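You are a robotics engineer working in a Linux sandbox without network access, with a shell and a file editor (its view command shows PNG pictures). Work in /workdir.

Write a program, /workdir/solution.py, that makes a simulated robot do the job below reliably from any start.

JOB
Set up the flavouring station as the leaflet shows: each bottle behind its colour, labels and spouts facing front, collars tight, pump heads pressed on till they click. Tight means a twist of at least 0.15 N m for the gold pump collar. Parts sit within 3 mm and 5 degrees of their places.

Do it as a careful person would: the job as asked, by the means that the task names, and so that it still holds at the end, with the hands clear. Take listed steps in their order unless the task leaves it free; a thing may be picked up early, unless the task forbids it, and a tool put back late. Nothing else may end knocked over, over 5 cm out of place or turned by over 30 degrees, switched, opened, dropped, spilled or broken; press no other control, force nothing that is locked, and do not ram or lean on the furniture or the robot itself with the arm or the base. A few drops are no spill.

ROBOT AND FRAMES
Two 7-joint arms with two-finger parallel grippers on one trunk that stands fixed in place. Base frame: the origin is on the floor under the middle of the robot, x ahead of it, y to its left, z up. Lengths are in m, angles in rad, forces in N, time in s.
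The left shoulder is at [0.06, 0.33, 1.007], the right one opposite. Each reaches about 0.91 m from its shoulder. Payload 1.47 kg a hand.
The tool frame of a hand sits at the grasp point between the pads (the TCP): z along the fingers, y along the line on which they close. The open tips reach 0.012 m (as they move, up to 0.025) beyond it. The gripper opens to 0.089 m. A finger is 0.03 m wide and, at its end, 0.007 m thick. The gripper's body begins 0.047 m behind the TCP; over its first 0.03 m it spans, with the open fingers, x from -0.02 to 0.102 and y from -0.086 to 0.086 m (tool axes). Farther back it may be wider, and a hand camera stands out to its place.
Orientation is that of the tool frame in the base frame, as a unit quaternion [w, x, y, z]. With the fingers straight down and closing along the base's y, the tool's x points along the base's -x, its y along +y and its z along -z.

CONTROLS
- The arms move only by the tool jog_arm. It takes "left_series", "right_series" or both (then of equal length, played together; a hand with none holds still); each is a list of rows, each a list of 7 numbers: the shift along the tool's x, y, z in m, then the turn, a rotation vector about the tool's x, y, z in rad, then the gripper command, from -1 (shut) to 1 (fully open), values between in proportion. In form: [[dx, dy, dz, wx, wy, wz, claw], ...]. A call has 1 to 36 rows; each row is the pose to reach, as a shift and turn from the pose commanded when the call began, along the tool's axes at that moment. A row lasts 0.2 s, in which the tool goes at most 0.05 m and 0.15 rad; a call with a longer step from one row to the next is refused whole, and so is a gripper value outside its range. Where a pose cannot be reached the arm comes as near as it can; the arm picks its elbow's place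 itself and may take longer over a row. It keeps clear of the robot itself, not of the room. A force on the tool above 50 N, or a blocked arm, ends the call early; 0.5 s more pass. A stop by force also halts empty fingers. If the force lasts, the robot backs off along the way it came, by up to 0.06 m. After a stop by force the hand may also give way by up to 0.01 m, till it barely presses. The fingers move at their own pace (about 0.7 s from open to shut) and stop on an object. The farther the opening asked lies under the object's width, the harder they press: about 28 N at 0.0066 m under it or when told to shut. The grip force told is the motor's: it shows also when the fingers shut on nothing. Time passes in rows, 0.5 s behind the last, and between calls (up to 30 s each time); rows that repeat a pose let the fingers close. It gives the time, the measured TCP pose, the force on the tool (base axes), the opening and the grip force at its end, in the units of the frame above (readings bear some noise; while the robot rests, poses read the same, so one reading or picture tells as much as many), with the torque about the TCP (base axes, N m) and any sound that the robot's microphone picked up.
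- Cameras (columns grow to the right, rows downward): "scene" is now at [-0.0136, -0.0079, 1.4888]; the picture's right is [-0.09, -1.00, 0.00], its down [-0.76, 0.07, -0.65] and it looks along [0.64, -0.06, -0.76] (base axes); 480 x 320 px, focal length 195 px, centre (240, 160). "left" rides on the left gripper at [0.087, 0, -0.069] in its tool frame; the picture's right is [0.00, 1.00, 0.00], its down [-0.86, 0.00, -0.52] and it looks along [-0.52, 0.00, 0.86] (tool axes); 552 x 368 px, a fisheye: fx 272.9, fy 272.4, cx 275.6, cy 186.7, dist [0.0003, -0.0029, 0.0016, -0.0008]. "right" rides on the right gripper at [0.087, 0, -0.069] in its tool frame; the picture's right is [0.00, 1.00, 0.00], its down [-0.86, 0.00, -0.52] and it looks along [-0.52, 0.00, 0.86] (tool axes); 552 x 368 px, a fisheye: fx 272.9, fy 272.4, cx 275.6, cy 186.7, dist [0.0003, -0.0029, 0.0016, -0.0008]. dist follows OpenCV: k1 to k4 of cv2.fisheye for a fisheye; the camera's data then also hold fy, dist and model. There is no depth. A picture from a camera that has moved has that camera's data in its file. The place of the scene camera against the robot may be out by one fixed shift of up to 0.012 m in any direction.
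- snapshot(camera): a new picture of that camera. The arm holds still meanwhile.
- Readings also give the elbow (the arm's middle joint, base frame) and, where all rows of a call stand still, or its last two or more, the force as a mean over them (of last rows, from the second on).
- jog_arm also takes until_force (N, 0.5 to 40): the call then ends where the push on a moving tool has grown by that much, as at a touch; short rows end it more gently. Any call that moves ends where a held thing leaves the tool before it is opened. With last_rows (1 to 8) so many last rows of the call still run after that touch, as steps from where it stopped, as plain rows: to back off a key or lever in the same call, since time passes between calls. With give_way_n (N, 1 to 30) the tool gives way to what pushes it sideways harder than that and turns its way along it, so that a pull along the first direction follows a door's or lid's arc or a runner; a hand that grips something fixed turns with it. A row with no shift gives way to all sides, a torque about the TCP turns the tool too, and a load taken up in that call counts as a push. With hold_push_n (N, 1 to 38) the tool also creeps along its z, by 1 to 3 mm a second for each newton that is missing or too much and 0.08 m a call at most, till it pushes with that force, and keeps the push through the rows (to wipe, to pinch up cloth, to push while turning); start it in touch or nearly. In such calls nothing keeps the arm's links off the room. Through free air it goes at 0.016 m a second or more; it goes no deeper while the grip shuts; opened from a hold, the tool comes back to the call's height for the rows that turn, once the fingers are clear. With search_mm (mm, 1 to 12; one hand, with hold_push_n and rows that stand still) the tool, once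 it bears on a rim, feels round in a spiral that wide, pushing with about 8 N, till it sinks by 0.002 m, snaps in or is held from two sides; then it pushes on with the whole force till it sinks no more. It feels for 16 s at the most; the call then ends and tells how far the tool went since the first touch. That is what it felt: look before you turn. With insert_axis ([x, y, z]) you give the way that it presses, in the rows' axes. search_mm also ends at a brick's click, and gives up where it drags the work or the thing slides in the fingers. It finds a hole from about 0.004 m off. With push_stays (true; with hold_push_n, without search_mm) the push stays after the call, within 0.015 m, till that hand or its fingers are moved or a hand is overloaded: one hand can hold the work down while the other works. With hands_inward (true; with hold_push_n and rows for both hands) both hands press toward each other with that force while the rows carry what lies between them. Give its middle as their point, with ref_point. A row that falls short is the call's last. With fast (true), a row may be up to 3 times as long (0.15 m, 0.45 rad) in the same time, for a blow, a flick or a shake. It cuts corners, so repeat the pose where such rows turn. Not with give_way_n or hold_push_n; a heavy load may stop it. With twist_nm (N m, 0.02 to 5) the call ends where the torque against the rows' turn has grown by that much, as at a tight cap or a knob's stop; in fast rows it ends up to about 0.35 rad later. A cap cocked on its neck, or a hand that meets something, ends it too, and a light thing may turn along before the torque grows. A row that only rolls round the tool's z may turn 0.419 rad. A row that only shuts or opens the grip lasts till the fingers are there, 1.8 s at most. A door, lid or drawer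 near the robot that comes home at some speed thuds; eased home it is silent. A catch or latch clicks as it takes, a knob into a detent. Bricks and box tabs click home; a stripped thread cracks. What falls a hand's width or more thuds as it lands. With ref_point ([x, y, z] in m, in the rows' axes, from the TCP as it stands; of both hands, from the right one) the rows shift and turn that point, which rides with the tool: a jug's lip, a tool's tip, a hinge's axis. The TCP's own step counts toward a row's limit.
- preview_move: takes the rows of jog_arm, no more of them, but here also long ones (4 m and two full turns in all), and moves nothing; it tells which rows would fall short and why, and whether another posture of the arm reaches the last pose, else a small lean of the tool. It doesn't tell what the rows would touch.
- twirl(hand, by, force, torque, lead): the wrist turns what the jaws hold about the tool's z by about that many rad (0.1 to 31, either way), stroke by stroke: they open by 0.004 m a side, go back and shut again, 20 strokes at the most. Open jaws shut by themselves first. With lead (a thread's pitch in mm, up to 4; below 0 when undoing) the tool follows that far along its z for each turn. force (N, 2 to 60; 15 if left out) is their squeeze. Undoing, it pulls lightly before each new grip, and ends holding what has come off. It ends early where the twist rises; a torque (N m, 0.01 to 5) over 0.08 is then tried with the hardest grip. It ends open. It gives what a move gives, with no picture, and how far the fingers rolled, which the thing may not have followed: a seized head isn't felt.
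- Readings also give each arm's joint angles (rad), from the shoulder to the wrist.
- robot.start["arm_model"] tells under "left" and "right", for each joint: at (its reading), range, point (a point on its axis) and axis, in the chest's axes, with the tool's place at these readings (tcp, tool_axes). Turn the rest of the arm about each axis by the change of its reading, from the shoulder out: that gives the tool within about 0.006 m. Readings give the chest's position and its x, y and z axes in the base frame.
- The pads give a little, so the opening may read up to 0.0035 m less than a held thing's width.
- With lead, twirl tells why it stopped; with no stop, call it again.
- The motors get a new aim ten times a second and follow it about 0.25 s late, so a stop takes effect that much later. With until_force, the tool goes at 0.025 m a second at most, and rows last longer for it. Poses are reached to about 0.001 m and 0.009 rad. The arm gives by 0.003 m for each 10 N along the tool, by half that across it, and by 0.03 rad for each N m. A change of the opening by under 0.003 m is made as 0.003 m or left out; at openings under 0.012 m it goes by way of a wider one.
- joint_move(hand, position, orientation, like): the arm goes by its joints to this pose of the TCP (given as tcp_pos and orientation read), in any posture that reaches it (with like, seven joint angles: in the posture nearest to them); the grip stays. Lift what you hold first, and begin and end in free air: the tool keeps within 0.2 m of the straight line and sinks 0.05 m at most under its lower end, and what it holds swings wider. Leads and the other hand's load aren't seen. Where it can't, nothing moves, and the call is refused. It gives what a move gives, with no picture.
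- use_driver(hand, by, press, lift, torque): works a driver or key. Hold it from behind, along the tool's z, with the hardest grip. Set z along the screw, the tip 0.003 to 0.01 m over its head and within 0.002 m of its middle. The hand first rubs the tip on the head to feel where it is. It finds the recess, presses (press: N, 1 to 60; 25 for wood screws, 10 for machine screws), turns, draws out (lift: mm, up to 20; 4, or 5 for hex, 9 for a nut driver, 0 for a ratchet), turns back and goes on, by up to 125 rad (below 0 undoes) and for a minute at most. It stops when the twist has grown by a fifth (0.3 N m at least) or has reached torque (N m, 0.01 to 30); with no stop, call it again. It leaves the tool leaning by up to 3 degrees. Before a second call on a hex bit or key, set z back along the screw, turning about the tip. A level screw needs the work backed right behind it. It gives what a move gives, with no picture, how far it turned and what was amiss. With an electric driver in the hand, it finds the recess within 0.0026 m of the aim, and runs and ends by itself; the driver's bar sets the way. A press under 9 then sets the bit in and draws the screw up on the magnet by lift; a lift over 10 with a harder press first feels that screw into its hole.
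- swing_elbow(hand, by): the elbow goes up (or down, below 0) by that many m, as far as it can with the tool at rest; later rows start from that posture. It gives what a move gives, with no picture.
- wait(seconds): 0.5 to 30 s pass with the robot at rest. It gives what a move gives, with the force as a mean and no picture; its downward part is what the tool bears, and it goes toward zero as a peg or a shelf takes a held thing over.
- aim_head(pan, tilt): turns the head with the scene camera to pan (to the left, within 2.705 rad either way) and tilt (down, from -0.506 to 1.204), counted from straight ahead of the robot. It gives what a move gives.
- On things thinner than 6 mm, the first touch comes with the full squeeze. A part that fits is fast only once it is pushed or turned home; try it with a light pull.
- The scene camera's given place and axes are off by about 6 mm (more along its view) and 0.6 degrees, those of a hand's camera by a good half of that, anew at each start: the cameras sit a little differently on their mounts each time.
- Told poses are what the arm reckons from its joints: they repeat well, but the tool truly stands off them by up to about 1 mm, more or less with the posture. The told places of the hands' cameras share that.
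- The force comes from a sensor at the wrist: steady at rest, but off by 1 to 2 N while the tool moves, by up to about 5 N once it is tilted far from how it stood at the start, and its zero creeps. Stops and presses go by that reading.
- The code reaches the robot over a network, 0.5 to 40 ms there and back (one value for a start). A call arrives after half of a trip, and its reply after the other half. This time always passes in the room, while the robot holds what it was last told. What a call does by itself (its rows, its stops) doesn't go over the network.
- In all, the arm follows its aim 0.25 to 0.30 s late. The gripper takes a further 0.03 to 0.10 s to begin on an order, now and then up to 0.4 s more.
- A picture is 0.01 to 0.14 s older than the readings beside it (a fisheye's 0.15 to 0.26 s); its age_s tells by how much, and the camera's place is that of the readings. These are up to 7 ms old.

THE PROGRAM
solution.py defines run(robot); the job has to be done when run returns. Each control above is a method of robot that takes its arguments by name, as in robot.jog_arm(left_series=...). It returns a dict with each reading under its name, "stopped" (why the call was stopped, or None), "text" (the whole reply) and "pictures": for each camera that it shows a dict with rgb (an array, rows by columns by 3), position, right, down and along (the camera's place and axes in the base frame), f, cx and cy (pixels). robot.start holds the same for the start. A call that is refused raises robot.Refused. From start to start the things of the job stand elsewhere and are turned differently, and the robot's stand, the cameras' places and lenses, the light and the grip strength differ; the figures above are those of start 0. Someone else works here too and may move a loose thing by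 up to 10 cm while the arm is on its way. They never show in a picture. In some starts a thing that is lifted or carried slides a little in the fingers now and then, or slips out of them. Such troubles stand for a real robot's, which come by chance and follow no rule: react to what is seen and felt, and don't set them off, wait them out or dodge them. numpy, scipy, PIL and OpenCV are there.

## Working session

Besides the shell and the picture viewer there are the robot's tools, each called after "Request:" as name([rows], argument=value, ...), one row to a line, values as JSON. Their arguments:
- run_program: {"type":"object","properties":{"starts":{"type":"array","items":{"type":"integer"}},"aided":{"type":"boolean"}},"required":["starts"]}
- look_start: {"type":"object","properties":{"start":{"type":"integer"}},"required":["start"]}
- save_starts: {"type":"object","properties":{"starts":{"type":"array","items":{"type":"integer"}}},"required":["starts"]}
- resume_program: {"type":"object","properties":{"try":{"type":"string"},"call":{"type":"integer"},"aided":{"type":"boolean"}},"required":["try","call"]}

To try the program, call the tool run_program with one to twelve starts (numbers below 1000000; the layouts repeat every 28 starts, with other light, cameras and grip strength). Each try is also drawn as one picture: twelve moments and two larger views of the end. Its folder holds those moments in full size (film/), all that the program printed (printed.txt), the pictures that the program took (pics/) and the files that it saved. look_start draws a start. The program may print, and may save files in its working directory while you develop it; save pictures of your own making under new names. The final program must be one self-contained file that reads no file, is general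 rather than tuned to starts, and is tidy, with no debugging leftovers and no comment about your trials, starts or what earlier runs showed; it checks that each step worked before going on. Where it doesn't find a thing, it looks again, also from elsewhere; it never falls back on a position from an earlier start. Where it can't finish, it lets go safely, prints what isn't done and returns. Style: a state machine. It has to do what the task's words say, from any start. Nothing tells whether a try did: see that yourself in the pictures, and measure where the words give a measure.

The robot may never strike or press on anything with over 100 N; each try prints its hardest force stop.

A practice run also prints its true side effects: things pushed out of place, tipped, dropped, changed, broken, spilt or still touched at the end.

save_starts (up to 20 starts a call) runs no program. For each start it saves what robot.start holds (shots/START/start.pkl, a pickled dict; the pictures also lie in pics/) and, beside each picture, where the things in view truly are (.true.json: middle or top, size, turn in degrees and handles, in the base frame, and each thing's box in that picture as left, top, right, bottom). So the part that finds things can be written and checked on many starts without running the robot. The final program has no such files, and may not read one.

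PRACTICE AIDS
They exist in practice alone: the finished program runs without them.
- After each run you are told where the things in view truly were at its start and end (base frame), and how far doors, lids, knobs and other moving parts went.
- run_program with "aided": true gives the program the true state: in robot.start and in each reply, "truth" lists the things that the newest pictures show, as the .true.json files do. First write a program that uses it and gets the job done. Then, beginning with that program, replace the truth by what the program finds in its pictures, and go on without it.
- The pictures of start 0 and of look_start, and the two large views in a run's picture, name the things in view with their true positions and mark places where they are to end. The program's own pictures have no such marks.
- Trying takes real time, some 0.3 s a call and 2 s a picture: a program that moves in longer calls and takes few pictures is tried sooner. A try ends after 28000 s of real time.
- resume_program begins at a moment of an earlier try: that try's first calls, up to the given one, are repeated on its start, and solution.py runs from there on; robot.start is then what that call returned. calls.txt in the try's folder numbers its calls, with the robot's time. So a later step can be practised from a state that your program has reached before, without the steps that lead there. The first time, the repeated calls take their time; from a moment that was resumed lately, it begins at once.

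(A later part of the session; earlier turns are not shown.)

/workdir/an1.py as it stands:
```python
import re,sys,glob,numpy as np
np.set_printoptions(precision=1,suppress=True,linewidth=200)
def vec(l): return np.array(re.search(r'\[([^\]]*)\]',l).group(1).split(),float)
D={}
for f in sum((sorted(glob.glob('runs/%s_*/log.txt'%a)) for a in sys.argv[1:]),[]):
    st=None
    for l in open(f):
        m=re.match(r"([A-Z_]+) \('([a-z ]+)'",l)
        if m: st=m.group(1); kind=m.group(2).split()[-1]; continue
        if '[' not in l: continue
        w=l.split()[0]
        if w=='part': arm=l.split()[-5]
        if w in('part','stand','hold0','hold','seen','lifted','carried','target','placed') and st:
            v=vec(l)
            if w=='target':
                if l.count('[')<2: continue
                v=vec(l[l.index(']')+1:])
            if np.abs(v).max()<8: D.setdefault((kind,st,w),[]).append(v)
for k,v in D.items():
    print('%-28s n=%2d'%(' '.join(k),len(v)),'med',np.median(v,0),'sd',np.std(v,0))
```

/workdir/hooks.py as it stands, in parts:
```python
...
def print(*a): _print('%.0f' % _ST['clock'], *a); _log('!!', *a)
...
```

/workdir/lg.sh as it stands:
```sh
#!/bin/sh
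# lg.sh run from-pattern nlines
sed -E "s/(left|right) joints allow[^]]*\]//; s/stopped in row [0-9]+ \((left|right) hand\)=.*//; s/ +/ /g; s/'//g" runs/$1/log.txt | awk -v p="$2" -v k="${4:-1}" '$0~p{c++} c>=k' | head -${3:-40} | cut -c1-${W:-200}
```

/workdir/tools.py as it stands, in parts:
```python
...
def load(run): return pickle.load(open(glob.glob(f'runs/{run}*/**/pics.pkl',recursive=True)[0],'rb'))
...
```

```bash
cd /workdir && W=175 ./lg.sh 016_start32 'LOCATE .*orange' 62 | sed -E 's/ J \[[^]]*\]//'
```

```text
LOCATE (orange bottle, orange)
 #360 517.9 join r n=0 [486.1 21.7 938.4] F [-0.2 0.2 -0.1] T 0.00 -0.03 -0.02 op 88.5 
 #361 519.0 join r n=0 [470.1 -78.6 974.3] F [-0.5 0. -0.4] T 0.00 -0.09 -0.02 op 88.5 
 #362 520.0 join r n=0 [ 453. -178.9 1010. ] F [-0.3 0.3 0.2] T -0.04 -0.04 -0.03 op 88.5 
 #363 521.1 join r n=0 [ 436.3 -279.3 1044.7] F [-0.4 0. -0.3] T 0.00 -0.08 0.00 op 88.5 
 #364 522.8 join r n=0 [ 419.9 -379.3 1080.1] F [-0.5 0.1 -0.5] T -0.02 -0.11 0.00 op 88.5 
 #365 524.1 join l n=0 [ 458.6 427.4 1008.9] F [-0.2 -0.3 -0.7] T 0.02 -0.08 0.02 op 88.9 
 #366 525.2 join l n=0 [497.2 474.6 938. ] F [ 0.1 -1. -0.3] T 0.13 -0.01 0.07 op 88.9 
 #367 526.0 join l n=0 [496.5 474.8 926.8] F [-0.2 -0.6 -0.8] T 0.07 -0.09 0.04 op 88.9 
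 #368 527.4 jog_ l n=2 [496.5 474.7 926.7] F [-0.2 -0.6 -0.5] T 0.08 -0.07 0.04 op 56.9 
 #369 pic 41
 share 1.00
 part orange bottle [-0.6 0.2 -0.4] dyaw 0.2 tilt 0.0/0 left tilt 20 yaw 0
CLOSE_IN (orange bottle, orange)
 #370 529.0 join l n=0 [615. 474.1 916.7] F [-0.2 -0.4 -0.5] T 0.05 -0.06 0.02 op 56.9 
 #371 pic 42
 share 0.84
 seen [-1.2 1. -0.2] dyaw -0.1 tilt 0.1/0
GRASP (orange bottle, orange)
 #372 530.2 jog_ l n=3 [614.4 474.5 912.5] F [-0.3 -0.4 -0.3] T 0.05 -0.06 0.01 op 56.9 
 #373 533.6 jog_ l n=14 {until_force: 6} [614.2 474.7 856.6] F [-0.1 -0.4 -0.2] T 0.05 -0.02 0.02 op 56.9 
 #374 534.9 jog_ l n=2 [614.1 474.7 856.5] F [ 0. -0.3 -0.3] T 0.05 -0.03 0.01 op 48.0 
 #375 536.7 jog_ l n=6 [613.7 474.9 881.5] F [-0.1 -0.3 -2.3] T 0.04 -0.05 0.02 op 48.0 
 #376 pic 43
 lifted [-1.6 0.9 14.8] dyaw 0.1 tilt 0.1/0
BRING (orange bottle, orange)
 #377 537.9 join l n=0 [613.8 475.1 967.8] F [-0.5 -0.4 -2.2] T 0.04 -0.10 0.03 op 48.0 
 #378 538.9 join l n=0 [553.6 475.2 967.9] F [ 0. -0.4 -2.3] T 0.05 -0.03 0.02 op 48.0 
 #379 540.9 join l n=0 [554.2 314.8 967.2] F [-0.2 -0.2 -2. ] T 0.03 -0.05 0.01 op 48.0 
 #380 542.2 join l n=0 [554.5 154.2 967.4] F [-0.3 -0.6 -2.3] T 0.07 -0.08 0.02 op 48.0 
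 #381 544.0 join l n=0 [618. 154.5 967.8] F [-0.4 -0.3 -2.1] T 0.03 -0.07 0.01 op 48.0 
 #382 545.0 join l n=0 [618.5 154.5 913.2] F [-0.5 -0.2 -2.6] T 0.01 -0.12 0.02 op 48.0 
 #383 pic 44
 share 0.80
 stand [ 0.3 0.4 -0. ] dyaw 0.2 tilt 0.0/0
 carried [-0.9 0.5 15.5] dyaw 0.1 tilt 0.0/0
 target [0. 0. 0.] 
INSERT (orange bottle, orange)
 #384 547.3 jog_ l n=8 [676.7 154.4 912.9] F [-0.7 -0.8 1.5] T 0.06 0.02 0.04 op 48.0 
 #385 548.2 jog_ l n=2 [676.8 154.4 912.9] F [-0.7 -0.7 2.9] T 0.14 0.07 0.03 op 48.0 
 #386 549.2 jog_ l n=2 [678.5 154.4 912.3] F [ 0.4 -0.8 4. ] T 0.11 -0.02 0.01 op 48.0 
 #387 pic 45
 share 0.08
 share 0.38
 share 0.39
 share 0.35
 hold0 [19.1 0.4 12.6] dyaw 0.1 tilt 0.0/36
 #388 550.6 jog_ l n=14 {until_force: 3.5} [677.9 154.8 911.5] F [-0.4 -0.3 -2.1] T 0.04 -0.12 0.01 op 48.0 stopped in row 
 #389 552.1 jog_ l n=5 [677.2 154.4 916.9] F [-0.3 -0.3 -2.1] T 0.04 -0.11 0.01 op 48.0 
 #390 pic 46
 share 0.11
 share 0.37
 share 0.37
 share 0.35
 hold0 [19.9 0.4 13.2] dyaw 0.1 tilt 0.1/37
 #391 554.7 jog_ l n=15 {until_force: 3.5} [676.9 154.4 898.7] F [-0.2 -0.3 -2.3] T 0.03 -0.12 0.01 op 48.0 stopped in row 
 #392 556.2 jog_ l n=5 [678. 156.4 903.6] F [-0.2 -0.5 -2.4] T 0.07 -0.11 0.02 op 48.0 
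 #393 pic 47
 share 0.24
 share 0.27
 share 0.26
 share 0.18
```

```bash
cd /workdir && W=175 ./lg.sh 016_start12 'GRASP .*grate' 42 | sed -E 's/ J \[[^]]*\]//'; echo; W=175 ./lg.sh 015_start12 'GRASP .*orange' 16 | sed -E 's/ J \[[^]]*\]//'; grep -n '!!' runs/015_start12/log.txt runs/015_start3/log.txt runs/015_start47/log.txt | grep -v "not done" | cut -c1-170
```

```text
GRASP (grate, None)
 #132 195.8 jog_ r n=3 [ 533.9 -221.2 822.4] F [0.8 0.3 0.5] T -0.05 0.15 -0.02 op 33.5 
 #133 197.4 jog_ r n=5 {until_force: 6} [ 534.1 -221.3 803.3] F [0.8 0.5 0.5] T -0.07 0.15 -0.02 op 33.5 
 #134 198.8 jog_ r n=2 [ 534.1 -221.4 803.2] F [0.8 0.4 0.5] T 0.05 0.14 -0.02 op 14.0 
 #135 200.6 jog_ r n=6 [ 533.9 -221.5 828.2] F [ 0.8 0.4 -0.5] T -0.06 0.14 -0.03 op 14.0 
 #136 pic 19
 lifted [-0.2 -0.3 0.7] dyaw 179.9 tilt 0.2/0
BRING (grate, None)
 #137 201.5 join r n=0 [ 533.7 -221.4 830.9] F [ 0.7 0.6 -0.6] T -0.08 0.12 -0.03 op 14.0 
 #138 202.7 join r n=0 [ 560.9 -142.6 832.2] F [0.8 0.4 0.5] T -0.07 0.14 -0.03 op 0.0 stopped (right hand): the held thing left the tool; t
!! bring: the right hand was stopped: stopped (right hand): the held thing left the tool; the commanded pose is now the measured one
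RECOVER (grate, None)
 #139 204.1 jog_ r n=2 [ 560.7 -142.9 832.4] F [0.8 0.5 0.4] T -0.07 0.14 -0.03 op 33.8 
 #140 205.7 jog_ r n=5 [ 560.6 -142.3 882.5] F [0.8 0.3 0.5] T -0.06 0.15 -0.02 op 33.8 
 #141 206.7 join r n=0 [ 561.2 -142.5 947.9] F [0.9 0.3 0.3] T -0.04 0.14 -0.01 op 33.8 
 #142 207.9 join r n=0 [ 540.9 -150. 979.6] F [0.6 0.5 0.4] T -0.09 0.11 -0.02 op 33.8 
 #143 209.3 jog_ r n=2 [ 541.1 -149.8 979.8] F [0.5 0.5 0.4] T -0.09 0.10 -0.02 op 88.6 
 #144 pic 20
 cpu recover 6.9
CHOOSE (grate, None)
LOCATE (grate, None)
 #145 221.4 join r n=0 [ 480.7 -264.4 1030. ] F [0.7 0.5 0.6] T -0.07 0.14 -0.02 op 88.6 
 #146 222.5 join r n=0 [ 420.2 -380. 1080.2] F [0.7 0.6 0.6] T -0.09 0.15 -0.04 op 88.6 
 #147 224.6 join l n=0 [ 441.7 245.3 1044.9] F [-0.2 0. -0.1] T 0.01 -0.04 0.01 op 88.9 
 #148 225.9 join l n=0 [ 462.9 110.2 1008.8] F [-0.1 0.1 0. ] T -0.02 -0.03 0.02 op 88.9 
 #149 227.1 join l n=0 [483.9 -24.9 972.1] F [-0.3 -0.4 -0.1] T 0.04 -0.05 0.03 op 88.9 
 #150 228.3 join l n=0 [ 505.3 -159.1 936.6] F [-0.5 -0.1 0.4] T 0.02 -0.07 0.01 op 88.9 
 #151 230.1 join l n=0 [ 504.3 -159.7 865.8] F [-0.1 0. 0.1] T 0.00 -0.02 0.01 op 88.9 
 #152 231.4 jog_ l n=2 [ 504.7 -159.8 865.5] F [-0.1 0. 0. ] T 0.01 -0.04 0.00 op 33.8 
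 #153 pic 21
 share 0.95
 share 0.86
 share 0.90
 share 0.95
 share 0.92
 share 0.88
 part grate [-0. -0.1 0.3] dyaw 179.9 tilt 2.0/2 left tilt 20 yaw -15
 cpu locate 5.1
CLOSE_IN (grate, None)
 #154 233.4 join l n=0 [ 556.4 -175.7 825.9] F [-0.8 -0.2 0.3] T 0.01 -0.09 0.02 op 33.8 
 #155 pic 22
 share 0.86

GRASP (orange bottle, orange)
 #140 198.0 jog_ l n=3 [707. 527.5 913.6] F [-0.2 -0.1 0.1] T 0.01 -0.03 0.02 op 47.2 
 #141 199.8 jog_ l n=6 {until_force: 6} [706.9 527.5 889.9] F [-0.1 -0.1 0. ] T 0.02 -0.02 0.02 op 47.2 
 #142 201.2 jog_ l n=2 [706.9 527.5 890. ] F [ 0. -0.1 -0.1] T 0.05 -0.04 0.02 op 28.1 
 #143 202.7 jog_ l n=5 [707.3 527.6 915.2] F [ 0. 0.1 -1.8] T -0.01 -0.01 0.00 op 28.1 
 #144 pic 23
 lifted [-1.1 -0.2 -0.3] dyaw -0.4 tilt 0.2/0
BRING (orange bottle, orange)
 #145 203.9 join l n=0 [ 707. 527.1 1000.8] F [-0.6 -0.3 -1.6] T 0.03 -0.09 0.03 op 28.1 
 #146 204.9 join l n=0 [ 647.2 527.9 1001. ] F [-0.2 -0.2 -1.7] T 0.05 -0.02 0.03 op 28.1 
 #147 206.1 join l n=0 [ 647. 366. 1001.7] F [ 0.2 0.5 -1.8] T -0.04 0.03 -0.02 op 28.1 
 #148 207.4 join l n=0 [ 646.8 202.9 1001. ] F [ 0. -0.1 -1.4] T 0.01 0.00 0.02 op 27.7 
 #149 208.6 join l n=0 [ 717.8 203. 1001.6] F [ 0.1 -0.1 -1.5] T 0.02 -0.03 0.02 op 27.7 
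 #150 210.3 join l n=0 [717.3 203.5 946.7] F [-0.1 -0.1 -1.6] T 0.03 -0.01 0.01 op 27.7 
 #151 pic 24
 share 0.82
runs/015_start12/log.txt:286:!! insert: the orange bottle catches 35 mm above its place
runs/015_start12/log.txt:486:!! insert: the red bottle catches 34 mm above its place
runs/015_start12/log.txt:520:!! grasp: the left hand was stopped: stopped in row 5 (left hand): the held thing left the tool; the commanded pose is now the measured one
runs/015_start12/log.txt:535:!! locate: the red bottle is not where it was
runs/015_start12/log.txt:567:!! choose: no red bottle is to be seen
runs/015_start12/log.txt:602:!! choose: no red bottle is to be seen
runs/015_start12/log.txt:637:!! choose: no red bottle is to be seen
runs/015_start12/log.txt:673:!! choose: no red bottle is to be seen
runs/015_start3/log.txt:274:!! insert: the orange bottle catches 33 mm above its place
runs/015_start3/log.txt:449:!! close_in: the blue bottle has been moved
runs/015_start3/log.txt:465:!! close_in: the blue bottle has been moved
runs/015_start3/log.txt:481:!! close_in: the blue bottle has been moved
runs/015_start3/log.txt:497:!! close_in: the blue bottle has been moved
runs/015_start3/log.txt:513:!! close_in: the blue bottle has been moved
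runs/015_start3/log.txt:536:!! close_in: the blue bottle has been moved
runs/015_start3/log.txt:562:!! close_in: the blue bottle has been moved
runs/015_start47/log.txt:324:!! close_in: the red bottle has been moved
runs/015_start47/log.txt:342:!! close_in: the red bottle has been moved
runs/015_start47/log.txt:360:!! close_in: the red bottle has been moved
runs/015_start47/log.txt:377:!! close_in: the red bottle has been moved
runs/015_start47/log.txt:399:!! close_in: the red bottle has been moved
runs/015_start47/log.txt:426:!! close_in: the red bottle has been moved
runs/015_start47/log.txt:447:!! close_in: the red bottle has been moved
```

```bash
cd /workdir && W=175 ./lg.sh 016_start54 'LOCATE .*green' 16; echo; W=175 ./lg.sh 016_start3 'TUCK' 12; echo; grep -B14 -m1 "close_in: the arm finds" runs/016_start41/log.txt | grep -v share | sed -E 's/ +/ /g' | cut -c1-170; echo; grep -B4 -m1 "verify: the pump" runs/016_start44/log.txt | cut -c1-170; for r in 53 47 44 38 48; do awk '/^VERIFY/{k=$2} /share/{s=$2} /^  placed|!! verify/{printf "%s %s; ",k,s}' runs/016_start$r/log.txt | tr -d "('"; echo; done
```

```text
LOCATE (green bottle, green)
 #220 326.0 join l n=0 [ 435.6 242.8 1034.8] F [-0.6 0.3 -0.1] T -0.03 -0.09 -0.02 op 88.6 J [ 0.2 -0.6 0. 2.6 0. 0.8 -0.1] 
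 #221 327.3 join l n=0 [ 419.4 380. 1080.4] F [-0.4 0.2 -0.4] T -0.02 -0.08 -0.02 op 88.6 J [-0.1 -0.7 -0.1 2.5 0. 1. -0.2] 
 #222 328.6 join r n=0 [ 380.3 -318.7 1061.5] F [-1.3 0. -1.1] T -0.01 -0.23 0.04 op 88.9 J [ 0.1 -0.9 -0. 2.7 -0.1 1. 0.1] 
 #223 329.7 join r n=0 [ 341. -257.3 1043.8] F [-1.1 0.1 -1.1] T -0.02 -0.22 0.03 op 88.9 J [ 0.4 -1.1 0. 2.8 -0.2 1. 0.4] 
 #224 330.9 join r n=0 [ 301.3 -196.4 1026.4] F [-1.2 -0.1 -1. ] T -0.01 -0.22 0.04 op 88.9 J [ 0.7 -1.1 0.1 2.8 -0.3 1.1 0.8] 
 #225 332.0 join r n=0 [ 262. -135. 1008.4] F [-1.1 0. -1.1] T -0.02 -0.21 0.04 op 88.9 J [ 0.9 -1. 0.2 2.8 -0.3 1.1 1.1] 
 #226 333.1 join r n=0 [222.4 -73.5 991.1] F [-1.3 -0.3 -1.1] T 0.02 -0.25 0.06 op 88.9 J [ 1.1 -0.8 0.2 2.7 -0.4 1.1 1.5] 
 #227 334.2 join r n=0 [183.8 -12.5 973.4] F [-1.4 0. -1.4] T -0.02 -0.28 0.05 op 88.9 J [ 1.3 -0.5 0.2 2.6 -0.5 1.1 1.8] 
!! locate: it found no way there; nothing moved
RECOVER (green bottle, green)
 #228 335.2 jog_ r n=2 [184. -13. 973.5] F [-1.4 -0.1 -0.9] T 0.00 -0.24 0.05 op 88.9 J [ 1.3 -0.5 0.2 2.6 -0.5 1.1 1.8] 
 #229 336.7 jog_ r n=5 [ 182.9 -12.8 1023.1] F [-1.4 -0.1 -1.1] T -0.01 -0.25 0.05 op 88.9 J [ 1.3 -0.5 0.2 2.5 -0.5 1.2 1.7] 
CHOOSE (green bottle, green)
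LOCATE (green bottle, green)
 #230 338.8 join r n=0 [143.6 48.9 981. ] F [-1.3 0. -1.2] T -0.02 -0.25 0.05 op 88.9 J [ 1.5 -0.3 0.2 2.3 -0.6 1.2 2. ] 

TUCK (drip pan, None)
 #71 113.6 jog_ r n=10 [686.7 49.7 828.7] F [ 0.1 -0.1 -0.9] T 0.02 0.02 0.02 op 2.8 J [ 0.3 1.2 0.3 0.7 0.2 1.2 -1.2] 
 #72 pic 14
 share 0.76
 hold0 [0. 0.5 0.7] dyaw 0.0 tilt 8.2/9
 hold [-1.2 -0.5 -7.2] dyaw -0.1 tilt 7.8/9
 #73 114.5 jog_ r n=3 [687.1 51. 834.6] F [ 0. -0.1 -0.6] T 0.00 -0.01 -0.01 op 2.8 J [ 0.4 1.3 0.3 0.4 0.1 1.4 -1.1] right hand out of reach, approached as far as the arm can
 #74 115.2 jog_ r n=2 [686.2 51.4 835.2] F [-0.1 0. -0.9] T 0.01 -0.01 0.01 op 2.8 J [ 0.4 1.4 0.3 0.3 0.1 1.4 -1.1] right hand out of reach, approached as far as the arm can=
 #75 116.0 jog_ r n=2 [685.7 51.3 835.8] F [-0.2 -0.1 -0.9] T 0.02 -0.02 -0.01 op 2.8 J [ 0.4 1.3 0.3 0.3 0.1 1.4 -1.1] right hand out of reach, approached as far as the arm c
!! tuck: the right hand does not reach its goal
RECOVER (drip pan, None)
 #76 117.3 jog_ r n=3 [684.4 50.7 850.4] F [-0.1 0. -0.7] T 0.00 -0.02 0.00 op 2.8 J [ 0.3 1.3 0.3 0.5 0. 1.4 -1.1] 

 #300 448.9 join l n=0 [466.2 -3.8 973. ] F [-0.8 0. -0.1] T -0.01 -0.12 -0.01 op 88.4 J [ 0.7 -0. 0.1 2.2 -0.3 0.7 0.6] 
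 #301 450.1 join l n=0 [ 481.9 -130.7 936.8] F [-0.7 -0.1 0.1] T 0.00 -0.10 0.00 op 88.4 J [ 0.9 0.3 -0.1 1.8 -0.2 0.7 0.6] 
 #302 451.8 join l n=0 [ 482.2 -131. 862.5] F [-0.7 0.2 -0.1] T -0.05 -0.11 0.00 op 88.4 J [ 1. 0.5 -0.2 1.9 -0.2 0.5 0.7] 
 #303 453.2 jog_ l n=2 [ 482.1 -131.1 862.4] F [-0.7 0.2 -0.2] T -0.03 -0.13 0.00 op 34.0 J [ 1. 0.5 -0.2 1.9 -0.2 0.5 0.7] left joints allow a turn about the tool's z of
 #304 pic 32
 part grate [-1. -0.2 0.5] dyaw 179.8 tilt 17.1/17 left tilt 15 yaw -20
 cpu locate 4.5
CLOSE_IN ('grate', None)
!! close_in: the arm finds no straight way

  #449 pic 74
  share 0.86
  stand [-0.2  0.3 -0.6] dyaw 0.2 tilt 0.0/0
  share 0.35
!! verify: the pump does not sit in its place
drip 0.98; grate, 0.96; orange 0.74; green 0.88; red 0.93; blue 0.88; pump, 0.90; pump, 0.91; pump, 0.91; pump, 0.92; 
drip 0.39; drip 0.90; grate, 0.94; orange 0.73; green 0.89; red 0.85; blue 0.89; pump, 0.92; pump, 0.90; pump, 0.91; pump, 0.94; 
drip 0.91; grate, 0.97; orange 0.77; green 0.91; red 0.92; blue 0.86; pump, 0.87; pump, 0.35; pump, 0.88; pump, 0.88; pump, 0.86; 
drip 0.94; grate, 0.99; orange 0.87; green 0.89; red 0.93; blue 0.87; pump, 0.89; pump, 0.89; pump, 0.88; pump, 0.87; 
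drip 0.47; drip 0.42; drip 0.72; drip 0.28; drip 0.42; grate, 0.95; orange 0.78; green 0.81; red 0.83; blue 0.85; pump, 0.75; pump, 0.83; pump, 0.84; pump, 0.84; 
```

```bash
cd /workdir && grep -E "^  stand|^!!|^TUCK" runs/016_start12/log.txt | grep -v "not done" | cut -c1-90 | sed -n 4,40p; python3 - <<'EOF'
import pickle
P=pickle.load(open('/workdir/runs/016_start12/pics.pkl','rb'))
last=None
for i,p in enumerate(P):
    t=[t for t in p['truth'] or [] if 'syrup stand' in t['name']]
    if t and t[0]['centre']!=last: last=t[0]['centre']; print(i,p['tag'],p['cam'],last,end=' | ')
EOF
```

```text
  stand [ 0.2 -0.5 -0.3] dyaw -0.0 tilt 0.0/0
!! bring: the right hand was stopped: stopped (right hand): the held thing left the tool; 
  stand [ 0.7  3.4 -0.3] dyaw 0.2 tilt 0.0/0
TUCK ('grate', None)
!! tuck: the grate catches 10 mm above its place
  stand [ 0.7 -0.2 -0.3] dyaw 0.1 tilt 0.0/0
TUCK ('grate', None)
!! tuck: the grate catches 10 mm above its place
  stand [ 0.7  2.  -0.3] dyaw 0.1 tilt 0.0/0
TUCK ('grate', None)
!! tuck: the grate catches 10 mm above its place
  stand [ 0.2  0.7 -0.3] dyaw 0.1 tilt 0.0/0
TUCK ('grate', None)
!! tuck: the right hand does not reach its goal
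  stand [ 1.4  5.4 -0.3] dyaw 0.4 tilt 0.0/0
TUCK ('grate', None)
!! tuck: the grate catches 10 mm above its place
  stand [ 0.   0.4 -0.3] dyaw 0.1 tilt 0.0/0
TUCK ('grate', None)
!! tuck: the grate catches 10 mm above its place
  stand [171.   94.4  -0.3] dyaw -0.4 tilt 0.0/0
  stand [171.   94.4  -0.3] dyaw -0.4 tilt 0.0/0
TUCK ('grate', None)
!! tuck: the left hand does not reach its goal
  stand [ 0.1 -0.  -0.3] dyaw -0.3 tilt 0.0/0
  stand [ 0.1 -0.4 -0.3] dyaw -0.5 tilt 0.0/0
TUCK ('grate', None)
!! tuck: the grate catches 8 mm above its place
!! the hand is not clear: the arm finds no straight way
0 find_stand left [0.74, 0.105, 0.773] | 54 see_hold left [0.741, 0.105, 0.773] | 71 bring left [0.824, 0.13, 0.773] | 
```

```bash
cd /workdir && python3 an1.py 016 | grep -vE "hold|placed"; python3 - <<'EOF'
import pickle,re,glob,numpy as np
np.set_printoptions(precision=3,suppress=True,linewidth=200)
P=pickle.load(open('/workdir/runs/016_start54/pics.pkl','rb'))
for n,f in P[-1]['loose']: print(n,f[:3,3],end='; ')
print()
D={}
for f in sorted(glob.glob('/workdir/runs/01[56]_*/log.txt')):
    sh=[]
    for l in open(f):
        m=re.match(r"([A-Z_]+) \('([a-z ]+)'",l)
        if m: st=m.group(1); kind=m.group(2).split()[-1]; continue
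        w=l.split()
        if 'pic' in w: sh=[]
        if w and w[0]=='share': sh.append(float(w[1]))
        if w and w[0] in('stand','seen') and sh: D.setdefault((kind,st,f.split('/')[3][:3]),[]).append(sh[0])
for k,v in sorted(D.items()): print(k,len(v),np.sort(v)[:7],np.median(v))
EOF
```

```text
pan CALIBRATE stand          n=12 med [ 0.2 -0.1  0.1] sd [0.5 0.6 0.5]
pan LOCATE part              n=25 med [-0.2  0.7 -0.4] sd [1.4 2.4 2.5]
pan CLOSE_IN seen            n=24 med [-0.6  0.5  0. ] sd [1.4 2.4 2.8]
pan GRASP lifted             n=24 med [ 0.   0.6 -0.2] sd [0.6 2.3 2.5]
pan BRING stand              n=24 med [0.1 0.2 0. ] sd [0.7 0.6 0.6]
pan BRING carried            n=24 med [0.1 0.4 0.2] sd [0.6 2.3 2.6]
pan VERIFY stand             n=22 med [0.  0.4 0. ] sd [0.8 0.8 0.7]
grate LOCATE part            n=52 med [-0.4 -0.1  0.5] sd [0.9 1.1 0.7]
grate CLOSE_IN seen          n=42 med [-0.4 -0.1  0.5] sd [1.  0.5 0.8]
grate GRASP lifted           n=43 med [-0.4  0.1  0.3] sd [1.1 0.6 0.7]
grate BRING stand            n=42 med [0.  0.2 0.2] sd [0.6 1.5 0.5]
grate BRING carried          n=44 med [-0.3 -0.3  0.3] sd [1.5 0.7 0.9]
grate VERIFY stand           n= 7 med [-0.1 -0.5  0. ] sd [0.7 0.5 0.4]
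bottle LOCATE part           n=22 med [-1.1 -0.3 -0.3] sd [0.7 0.5 0.3]
bottle CLOSE_IN seen         n=22 med [-0.6 -0.3 -0.2] sd [0.7 0.9 0.3]
bottle BRING stand           n=22 med [-0.8 -0.2  0.1] sd [0.5 0.9 0.4]
bottle GRASP lifted          n=21 med [-0.7 -0.2 -0.3] sd [0.8 0.5 0.4]
bottle BRING carried         n=21 med [-0.8 -0.2 -0.1] sd [0.7 0.5 0.5]
bottle VERIFY stand          n=21 med [-0.7 -0.2  0.1] sd [0.4 0.8 0.4]
pump LOCATE part             n=21 med [-0.4 -0.1  0.2] sd [0.4 0.5 0.3]
pump CLOSE_IN seen           n=21 med [-0.3  0.   0.2] sd [0.6 0.6 0.4]
pump GRASP lifted            n=21 med [-0.3  0.   0.5] sd [0.7 0.6 0.5]
pump BRING stand             n=21 med [-0.7  0.2  0.1] sd [0.5 0.7 0.4]
pump BRING carried           n=21 med [0.  0.  0.2] sd [0.7 0.5 0.5]
pump VERIFY stand            n=21 med [-0.7  0.2  0.1] sd [0.5 0.7 0.4]
collar LOCATE part           n=40 med [-0.4 -0.3  0.9] sd [0.4 0.4 0.6]
collar CLOSE_IN seen         n=40 med [-0.1 -0.1  1.1] sd [0.8 0.8 0.8]
collar GRASP lifted          n=20 med [-0.4 -0.2  0.7] sd [0.9 0.4 0.9]
collar BRING stand           n=20 med [-0.7  0.2  0.1] sd [0.5 0.7 0.4]
collar BRING carried         n=20 med [-0.5 -0.1  0.6] sd [0.7 0.4 0.9]
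head LOCATE part             n= 5 med [-0.6 -0.5  0. ] sd [0.3 0.3 0.5]
head CLOSE_IN seen           n= 5 med [-0.9  0.1 -0.1] sd [0.4 0.6 0.5]
head GRASP lifted            n= 5 med [-0.7 -0.3 -0.1] sd [0.4 0.2 0.7]
head BRING stand             n=16 med [-0.8  0.1  0.1] sd [0.5 0.7 0.3]
head BRING carried           n= 5 med [-0.8  0.3 -0.2] sd [0.3 0.6 0.8]
head BRING target            n= 5 med [-1.2  0.3  7.3] sd [0.8 0.3 0. ]
pump [ 0.612 -0.19   0.753]; pump [ 0.616 -0.119  0.753]; pump [ 0.606 -0.331  0.753]; pump [ 0.609 -0.26   0.753]; blue bottle [0.617 0.295 0.753]; 
('bottle', 'BRING', '015') 24 [0.72 0.74 0.78 0.79 0.79 0.79 0.8 ] 0.82
('bottle', 'BRING', '016') 22 [0.73 0.74 0.75 0.75 0.77 0.77 0.78] 0.785
('bottle', 'CLOSE_IN', '015') 25 [0.64 0.73 0.74 0.77 0.84 0.86 0.9 ] 0.97
('bottle', 'CLOSE_IN', '016') 15 [0.8  0.84 0.87 0.89 0.95 0.96 0.96] 0.96
('bottle', 'VERIFY', '015') 19 [0.9  0.9  0.9  0.91 0.91 0.91 0.92] 0.92
('bottle', 'VERIFY', '016') 21 [0.86 0.88 0.89 0.9  0.9  0.9  0.9 ] 0.93
('collar', 'BRING', '015') 12 [0.86 0.92 0.92 0.92 0.93 0.94 0.95] 0.945
('collar', 'BRING', '016') 20 [0.5  0.51 0.84 0.87 0.9  0.92 0.92] 0.94
('collar', 'CLOSE_IN', '015') 24 [0.6  0.7  0.71 0.72 0.75 0.76 0.76] 0.835
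('collar', 'CLOSE_IN', '016') 40 [0.75 0.76 0.76 0.77 0.78 0.79 0.79] 0.865
('collar', 'VERIFY', '015') 12 [0.75 0.77 0.78 0.78 0.79 0.82 0.84] 0.83
('grate', 'BRING', '015') 8 [0.8  0.83 0.83 0.86 0.9  0.9  0.9 ] 0.88
('grate', 'BRING', '016') 44 [0.04 0.06 0.53 0.66 0.68 0.69 0.73] 0.81
('grate', 'CLOSE_IN', '015') 8 [0.27 0.69 0.72 0.81 0.81 0.81 0.86] 0.81
('grate', 'CLOSE_IN', '016') 43 [0.54 0.64 0.73 0.74 0.76 0.76 0.76] 0.81
('grate', 'VERIFY', '015') 8 [0.78 0.83 0.86 0.89 0.9  0.91 0.93] 0.895
('grate', 'VERIFY', '016') 7 [0.84 0.86 0.9  0.9  0.91 0.92 0.94] 0.9
('head', 'BRING', '015') 13 [0.79 0.84 0.87 0.88 0.92 0.93 0.93] 0.93
('head', 'BRING', '016') 16 [0.77 0.86 0.86 0.91 0.92 0.92 0.93] 0.95
('head', 'CLOSE_IN', '015') 12 [0.78 0.79 0.79 0.81 0.81 0.82 0.83] 0.825
('head', 'CLOSE_IN', '016') 28 [0.18 0.22 0.24 0.26 0.27 0.27 0.32] 0.745
('head', 'VERIFY', '015') 12 [0.73 0.73 0.73 0.74 0.74 0.75 0.76] 0.755
('pan', 'BRING', '015') 11 [0.84 0.87 0.88 0.88 0.91 0.91 0.92] 0.91
('pan', 'BRING', '016') 24 [0.79 0.82 0.85 0.87 0.87 0.88 0.88] 0.89
('pan', 'CLOSE_IN', '015') 11 [0.25 0.45 0.69 1.   1.   1.   1.  ] 1.0
('pan', 'CLOSE_IN', '016') 26 [0.31 0.42 0.44 0.5  0.51 0.58 0.59] 0.85
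('pan', 'VERIFY', '015') 7 [0.84 0.89 0.9  0.91 0.91 0.93 0.93] 0.91
('pan', 'VERIFY', '016') 22 [0.71 0.72 0.76 0.77 0.79 0.79 0.8 ] 0.87
('pump', 'BRING', '015') 16 [0.69 0.73 0.73 0.74 0.75 0.77 0.78] 0.79
('pump', 'BRING', '016') 21 [0.74 0.8  0.8  0.82 0.87 0.89 0.89] 0.92
('pump', 'CLOSE_IN', '015') 12 [0.58 0.69 0.75 0.76 0.77 0.78 0.79] 0.785
('pump', 'CLOSE_IN', '016') 21 [0.76 0.77 0.77 0.77 0.78 0.82 0.84] 0.89
('pump', 'VERIFY', '015') 12 [0.7  0.73 0.73 0.75 0.76 0.76 0.77] 0.765
('pump', 'VERIFY', '016') 21 [0.66 0.7  0.72 0.72 0.73 0.73 0.74] 0.77
```

```bash
cd /workdir && ls && wc -l src/*.py && cat src/p1_geometry.py src/p2_shapes.py
```

```text
an1.py
an2.py
build.sh
dev.py
exp1.py
exp2.py
hooks.py
lg.sh
lib0.py
lib1.py
log.txt
m2.py
mk.sh
mock.py
pics
runs
shots
sol.py
solution.py
src
start0
t1.py
t10.py
t11.py
t12.py
t13.py
t14.py
t15.py
t16.py
t17.py
t18.py
t19.py
t2.py
t20.py
t21.py
t3.py
t4.py
t5.py
t6.py
t7.py
t8.py
t9.py
tools.py
v
  132 src/p1_geometry.py
   99 src/p2_shapes.py
  250 src/p3_vision.py
  254 src/p4_arm.py
  142 src/p5_plan.py
  527 src/p6_job.py
 1404 total
"""Sets up the flavouring station: pan, grate, bottles, pumps, collars and heads, in the leaflet's order."""
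from copy import copy
from dataclasses import dataclass
from functools import lru_cache
from operator import itemgetter

import cv2
import numpy as np
from scipy.spatial import ConvexHull
from scipy.spatial.transform import Rotation

MM = 0.001
DEG = np.pi / 180
UP = np.array([0.0, 0.0, 1.0])
by_first = itemgetter(0)


# ---------------------------------------------------------------- poses (4 x 4 matrices)

def pose(position=(0, 0, 0), axes=None):
    result = np.eye(4)
    result[:3, 3] = position
    if axes is not None:
        result[:3, :3] = axes
    return result


def turn(x=0.0, y=0.0, z=0.0):
    return cv2.Rodrigues(np.array([x, y, z], float))[0]


def screw(six):
    """The pose made of a shift and a rotation vector."""
    return pose(six[:3], turn(*six[3:]))


def unscrew(frame):
    return np.r_[frame[:3, 3], Rotation.from_matrix(frame[:3, :3]).as_rotvec()]


def inverse(frame):
    return pose(-frame[:3, :3].T @ frame[:3, 3], frame[:3, :3].T)


def carry(frame, points):
    return np.asarray(points) @ frame[:3, :3].T + frame[:3, 3]


def shifted(frame, by):
    return pose(frame[:3, 3] + by, frame[:3, :3])


def pivot(point, axes):
    """A turn about a point."""
    return pose(point, axes) @ pose(np.negative(point))


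def distance(a, b):
    return np.linalg.norm(a[:3, 3] - b[:3, 3])


def heading(frame):
    return np.arctan2(frame[1, 0] - frame[0, 1], frame[0, 0] + frame[1, 1])


def lean(frame):
    return np.arccos(np.clip(frame[2, 2], -1, 1))


def unit(vectors):
    return vectors / (np.linalg.norm(vectors, axis=-1, keepdims=True) + 1e-12)


# ---------------------------------------------------------------- shapes (given in mm)

class Solid:
    """A convex piece of a thing. Its look names the colour that tells it from its surroundings."""

    def __init__(self, corners, look=None):
        corners = np.array(corners, float) * MM
        hull = ConvexHull(corners)
        self.look = look
        self.planes = np.unique(hull.equations.round(7), axis=0)
        self.centre = (corners.min(0) + corners.max(0)) / 2
        self.radius = np.linalg.norm(corners - self.centre, axis=1).max()
        rows = []
        for face, others in enumerate(hull.neighbors):
            for corner, other in enumerate(others):
                normals = hull.equations[[face, other], :3]
                if face < other and normals[0] @ normals[1] < 0.9999:
                    a, b = corners[np.delete(hull.simplices[face], corner)]
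                    count = max(1, round(np.linalg.norm(b - a) / (2.5 * MM)))
                    rows += [(a + (b - a) * (k + 0.5) / count, unit(b - a), *normals) for k in range(count)]
        self.marks = np.array(rows).transpose(1, 0, 2)
        self.points = self.marks[0]

    def entry(self, eye, rays):
        """How far each ray runs before it enters the solid."""
        depth = np.full(len(rays), np.inf)
        offset = self.centre - eye
        near = offset @ offset - (rays @ offset) ** 2 < self.radius ** 2
        slope = rays[near] @ self.planes[:, :3].T
        reach = -(self.planes[:, :3] @ eye + self.planes[:, 3]) / np.where(slope == 0, 1e-12, slope)
        enter = np.where(slope < 0, reach, -np.inf).max(1)
        leave = np.where(slope >= 0, reach, np.inf).min(1)
        depth[near] = np.where((enter < leave) & (enter > 0), enter, np.inf)
        return depth

    def gap(self, points):
        """A lower bound of the distance of the nearest point."""
        return (points @ self.planes[:, :3].T + self.planes[:, 3]).max(1).min()


def box(xs, ys, zs, look=None):
    return Solid([(x, y, z) for x in xs for y in ys for z in zs], look)


def lathe(rings, look=None, sides=32):
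    """A round solid from (diameter, height) pairs."""
    angles = np.arange(sides) * 2 * np.pi / sides
    return Solid([(d / 2 * np.cos(a), d / 2 * np.sin(a), z) for d, z in rings for a in angles], look)


def rod(diameter, low, high, look=None):
    return lathe([(diameter, low), (diameter, high)], look)


def slab(length, width, radius, zs, look=None):
    """A block with rounded upright edges."""
    angles = np.linspace(0, np.pi / 2, 4)
    return Solid([(sx * (length / 2 - radius + radius * np.cos(a)), sy * (width / 2 - radius + radius * np.sin(a)), z)
                  for a in angles for sx in (-1, 1) for sy in (-1, 1) for z in zs], look)


# Every thing has its origin under its middle, z up and, once it is in its place, x pointing away from the robot.
POCKETS = {"orange": 99, "green": 33, "red": -33, "blue": -99}

STAND = [box((-72, 72), (-138, 138), (0, 19), "wood"), box((2.3, 71.7), (-138, 138), (19, 46), "wood")]
STAND += [box((2.1, 10.9), (y - 17, y + 17), (31, 46.2), colour) for colour, y in POCKETS.items()]


def grate_shape(slots):
    return [box((-22.2, 22.2), (-121.5, 121.5), (4, 10.5), "shiny"), rod(13, 10.5, 25, "shiny")] + [
        box((-19.3, 19.3), (8 * k + 1.8, 8 * k + 6.2), (9, 10.55), slots) for k in range(-15, 15)]


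def bottle_shape(colour):
    return [slab(48.2, 48.2, 7.7, (45, 88.8), colour), box((-24.3, 0), (-15.2, 15.2), (53.3, 79.9), "white"),
            slab(47, 47, 7.7, (0, 45)), slab(48.2, 48.2, 7.7, (88.8, 99)), rod(27, 99, 124)]


def collar_shape(look):
    return [lathe([(35.5, 0), (35.5, 19), (31, 21)], look), rod(16.2, 20, 21.1)]


PAN_SHAPE = [box((-25.9, 25.9), (-124.9, 124.9), (0, 16), "black")]
HOLLOW_PAN = [box((-25.9, 25.9), (-124.9, 124.9), (0, 3), "black")]
HOLLOW_PAN += [box((23 * side, 25.9 * side), (-124.9, 124.9), (0, 16), "black") for side in (-1, 1)]
HOLLOW_PAN += [box((-25.9, 25.9), (122 * side, 124.9 * side), (0, 16), "black") for side in (-1, 1)]
PUMP_SHAPE = [rod(26.7, 113.2, 115.8, "white"), rod(15.7, 115.8, 130, "black"), rod(12.8, 130, 140.6, "black"),
              rod(6.6, 140.6, 150, "black"), rod(17, 72, 113), box((-2.5, 2.5), (-2.5, 2.5), (0, 72))]
HEAD_SHAPE = [rod(23.4, 0, 20, "black"), rod(25.5, 20, 22, "black"), box((-56, -46), (-3.3, 3.3), (6, 18)),
              Solid([(x, 3.3 * np.cos(a), z + 3.3 * np.sin(a)) for x, z in ((-48, 15.4), (0, 17.4))
                     for a in np.arange(12) * np.pi / 6], "black")]


@dataclass(eq=False)
class Kind:
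    """What is known of a kind of part. Lengths are in mm, angles in degrees."""
    name: str
    solids: list
    width: float              # between the pads
    opening: float            # of the fingers as they come and go
    pinch: tuple              # where the pads' lowest corner goes
    yaws: tuple               # of the hand against the part; none for a round part
    seat: tuple               # x and z of its place on the stand
    mouth: float              # how far above its place it can first catch on something
    home: float               # and how far above it, it is past all that
    approach: tuple           # how far before its place the hand stops to look
    standoff: tuple           # how far back and up from the grasp, and at what tilt, the hand looks at it
    zone: tuple               # where, from the stand, it is looked for first
    slides: tuple = None      # how far it may shift along and turn about its own axes in the fingers, if that can be seen
    leans: tuple = (0,)       # by which the hand may lean toward the robot as it takes the part
    lift: tuple = (0, 0, 25)  # the way out of its tray or rack
    rests: float = 4          # height of its foot over the table as it waits
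    afar: list = None         # its shape for the first search
    held: list = None         # its shape as the hand that holds it sees it
    corner: tuple = None      # of a flat part that goes into a recess
    play: float = 0           # and how far that corner can go beyond its place


PAN = Kind("drip pan", PAN_SHAPE, 3, 18, (-24.5, 0, 8), (-90, 90), (-32.3, 12), 7, 1.8, (75,), (60, 130, 20), (-110, -300),
           slides=(0.05, 0.5, 2, 2, 0.2, 0.1), leans=(0, 8, 16), lift=(-15, 0, 25), corner=(25.9, 124.9, 0),
           play=0.9)
GRATE = Kind("grate", grate_shape("black"), 14, 34, (0, 0, 14), tuple(range(-45, 46, 5)), (-32.3, 16), 8, 1.8, (62,),
             (50, 75, 20), (-200, -270), slides=(1, 1, 1.5, 1, 3, 2), rests=11, held=grate_shape(None),
             afar=[box((-22, 22), (-121, 121), (4, 10.5), "ribbed")], corner=(22.2, 121.5, 4), play=1.8)
BOTTLES = {colour: Kind(f"{colour} bottle", bottle_shape(colour), 48, 57, (0, 0, 76), (0,), (38, 12), 34, 12, (60,),
                        (120, 65, 35), (-60, 300), slides=(1.5, 0.3, 3, 0.2, 2.5, 0.2)) for colour in POCKETS}
PUMP = Kind("pump", PUMP_SHAPE, 16, 40, (0, 0, 118.5), (), (38, 24), 112, 10, (60,), (45, 50, 25), (-30, -300),
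            lift=(0, 0, 60))
COLLAR = Kind("collar", collar_shape("gold"), 35, 48, (0, 0, 8.5), (), (38, 131), 43, 6, (100, 40), (45, 50, 20),
              (-140, 300), slides=(1.5, 1.5, 3, 1.5, 1.5, 0.01))
HEAD = Kind("head", HEAD_SHAPE, 24, 38, (0, 0, 4), tuple(range(-15, 16, 5)), (38, 171), 3, 2.7, (100, 40), (60, 50, 20),
            (-170, 300), slides=(1.5, 1.5, 3, 1.5, 1.5, 3))

THREAD_ANGLE = 1080 * DEG
THREAD_LENGTH = 9 * MM
HEAD_TRAVEL = 8 * MM


def finger_tip(opening):
    """How far the finger tips stand out beyond the TCP."""
    return np.sqrt(0.055 ** 2 - (opening / 2 - 0.0089) ** 2) - 0.03004


@lru_cache(None)
def finger_shape(opening):
    """The fingers and their links in the tool frame."""
    inner, tip = opening / 2 / MM, finger_tip(opening) / MM
    solids = []
    for side in (-1, 1):
        def piece(half, outline, look=None):
            return Solid([(x, side * (inner + y), tip + z) for x in (-half, half) for y, z in outline], look)
        solids += [piece(13.8, [(-0.2, -3.2), (1.8, -3.2), (1.8, -38.8), (-0.2, -38.8)], "black"),
                   piece(14.5, [(1.8, -2.1), (7.9, -2.1), (9.4, -40.8), (1.8, -40.8)], "black"),
                   piece(19, [(3, -41), (16, -40), (19, -48), (33, -57), (35, -66), (3, -66)])]
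    return solids


HAND_BODY = [box((-20, 102), (-45, 45), (-80, -47)), box((-38, 38), (-55, 55), (-170, -75))]
```

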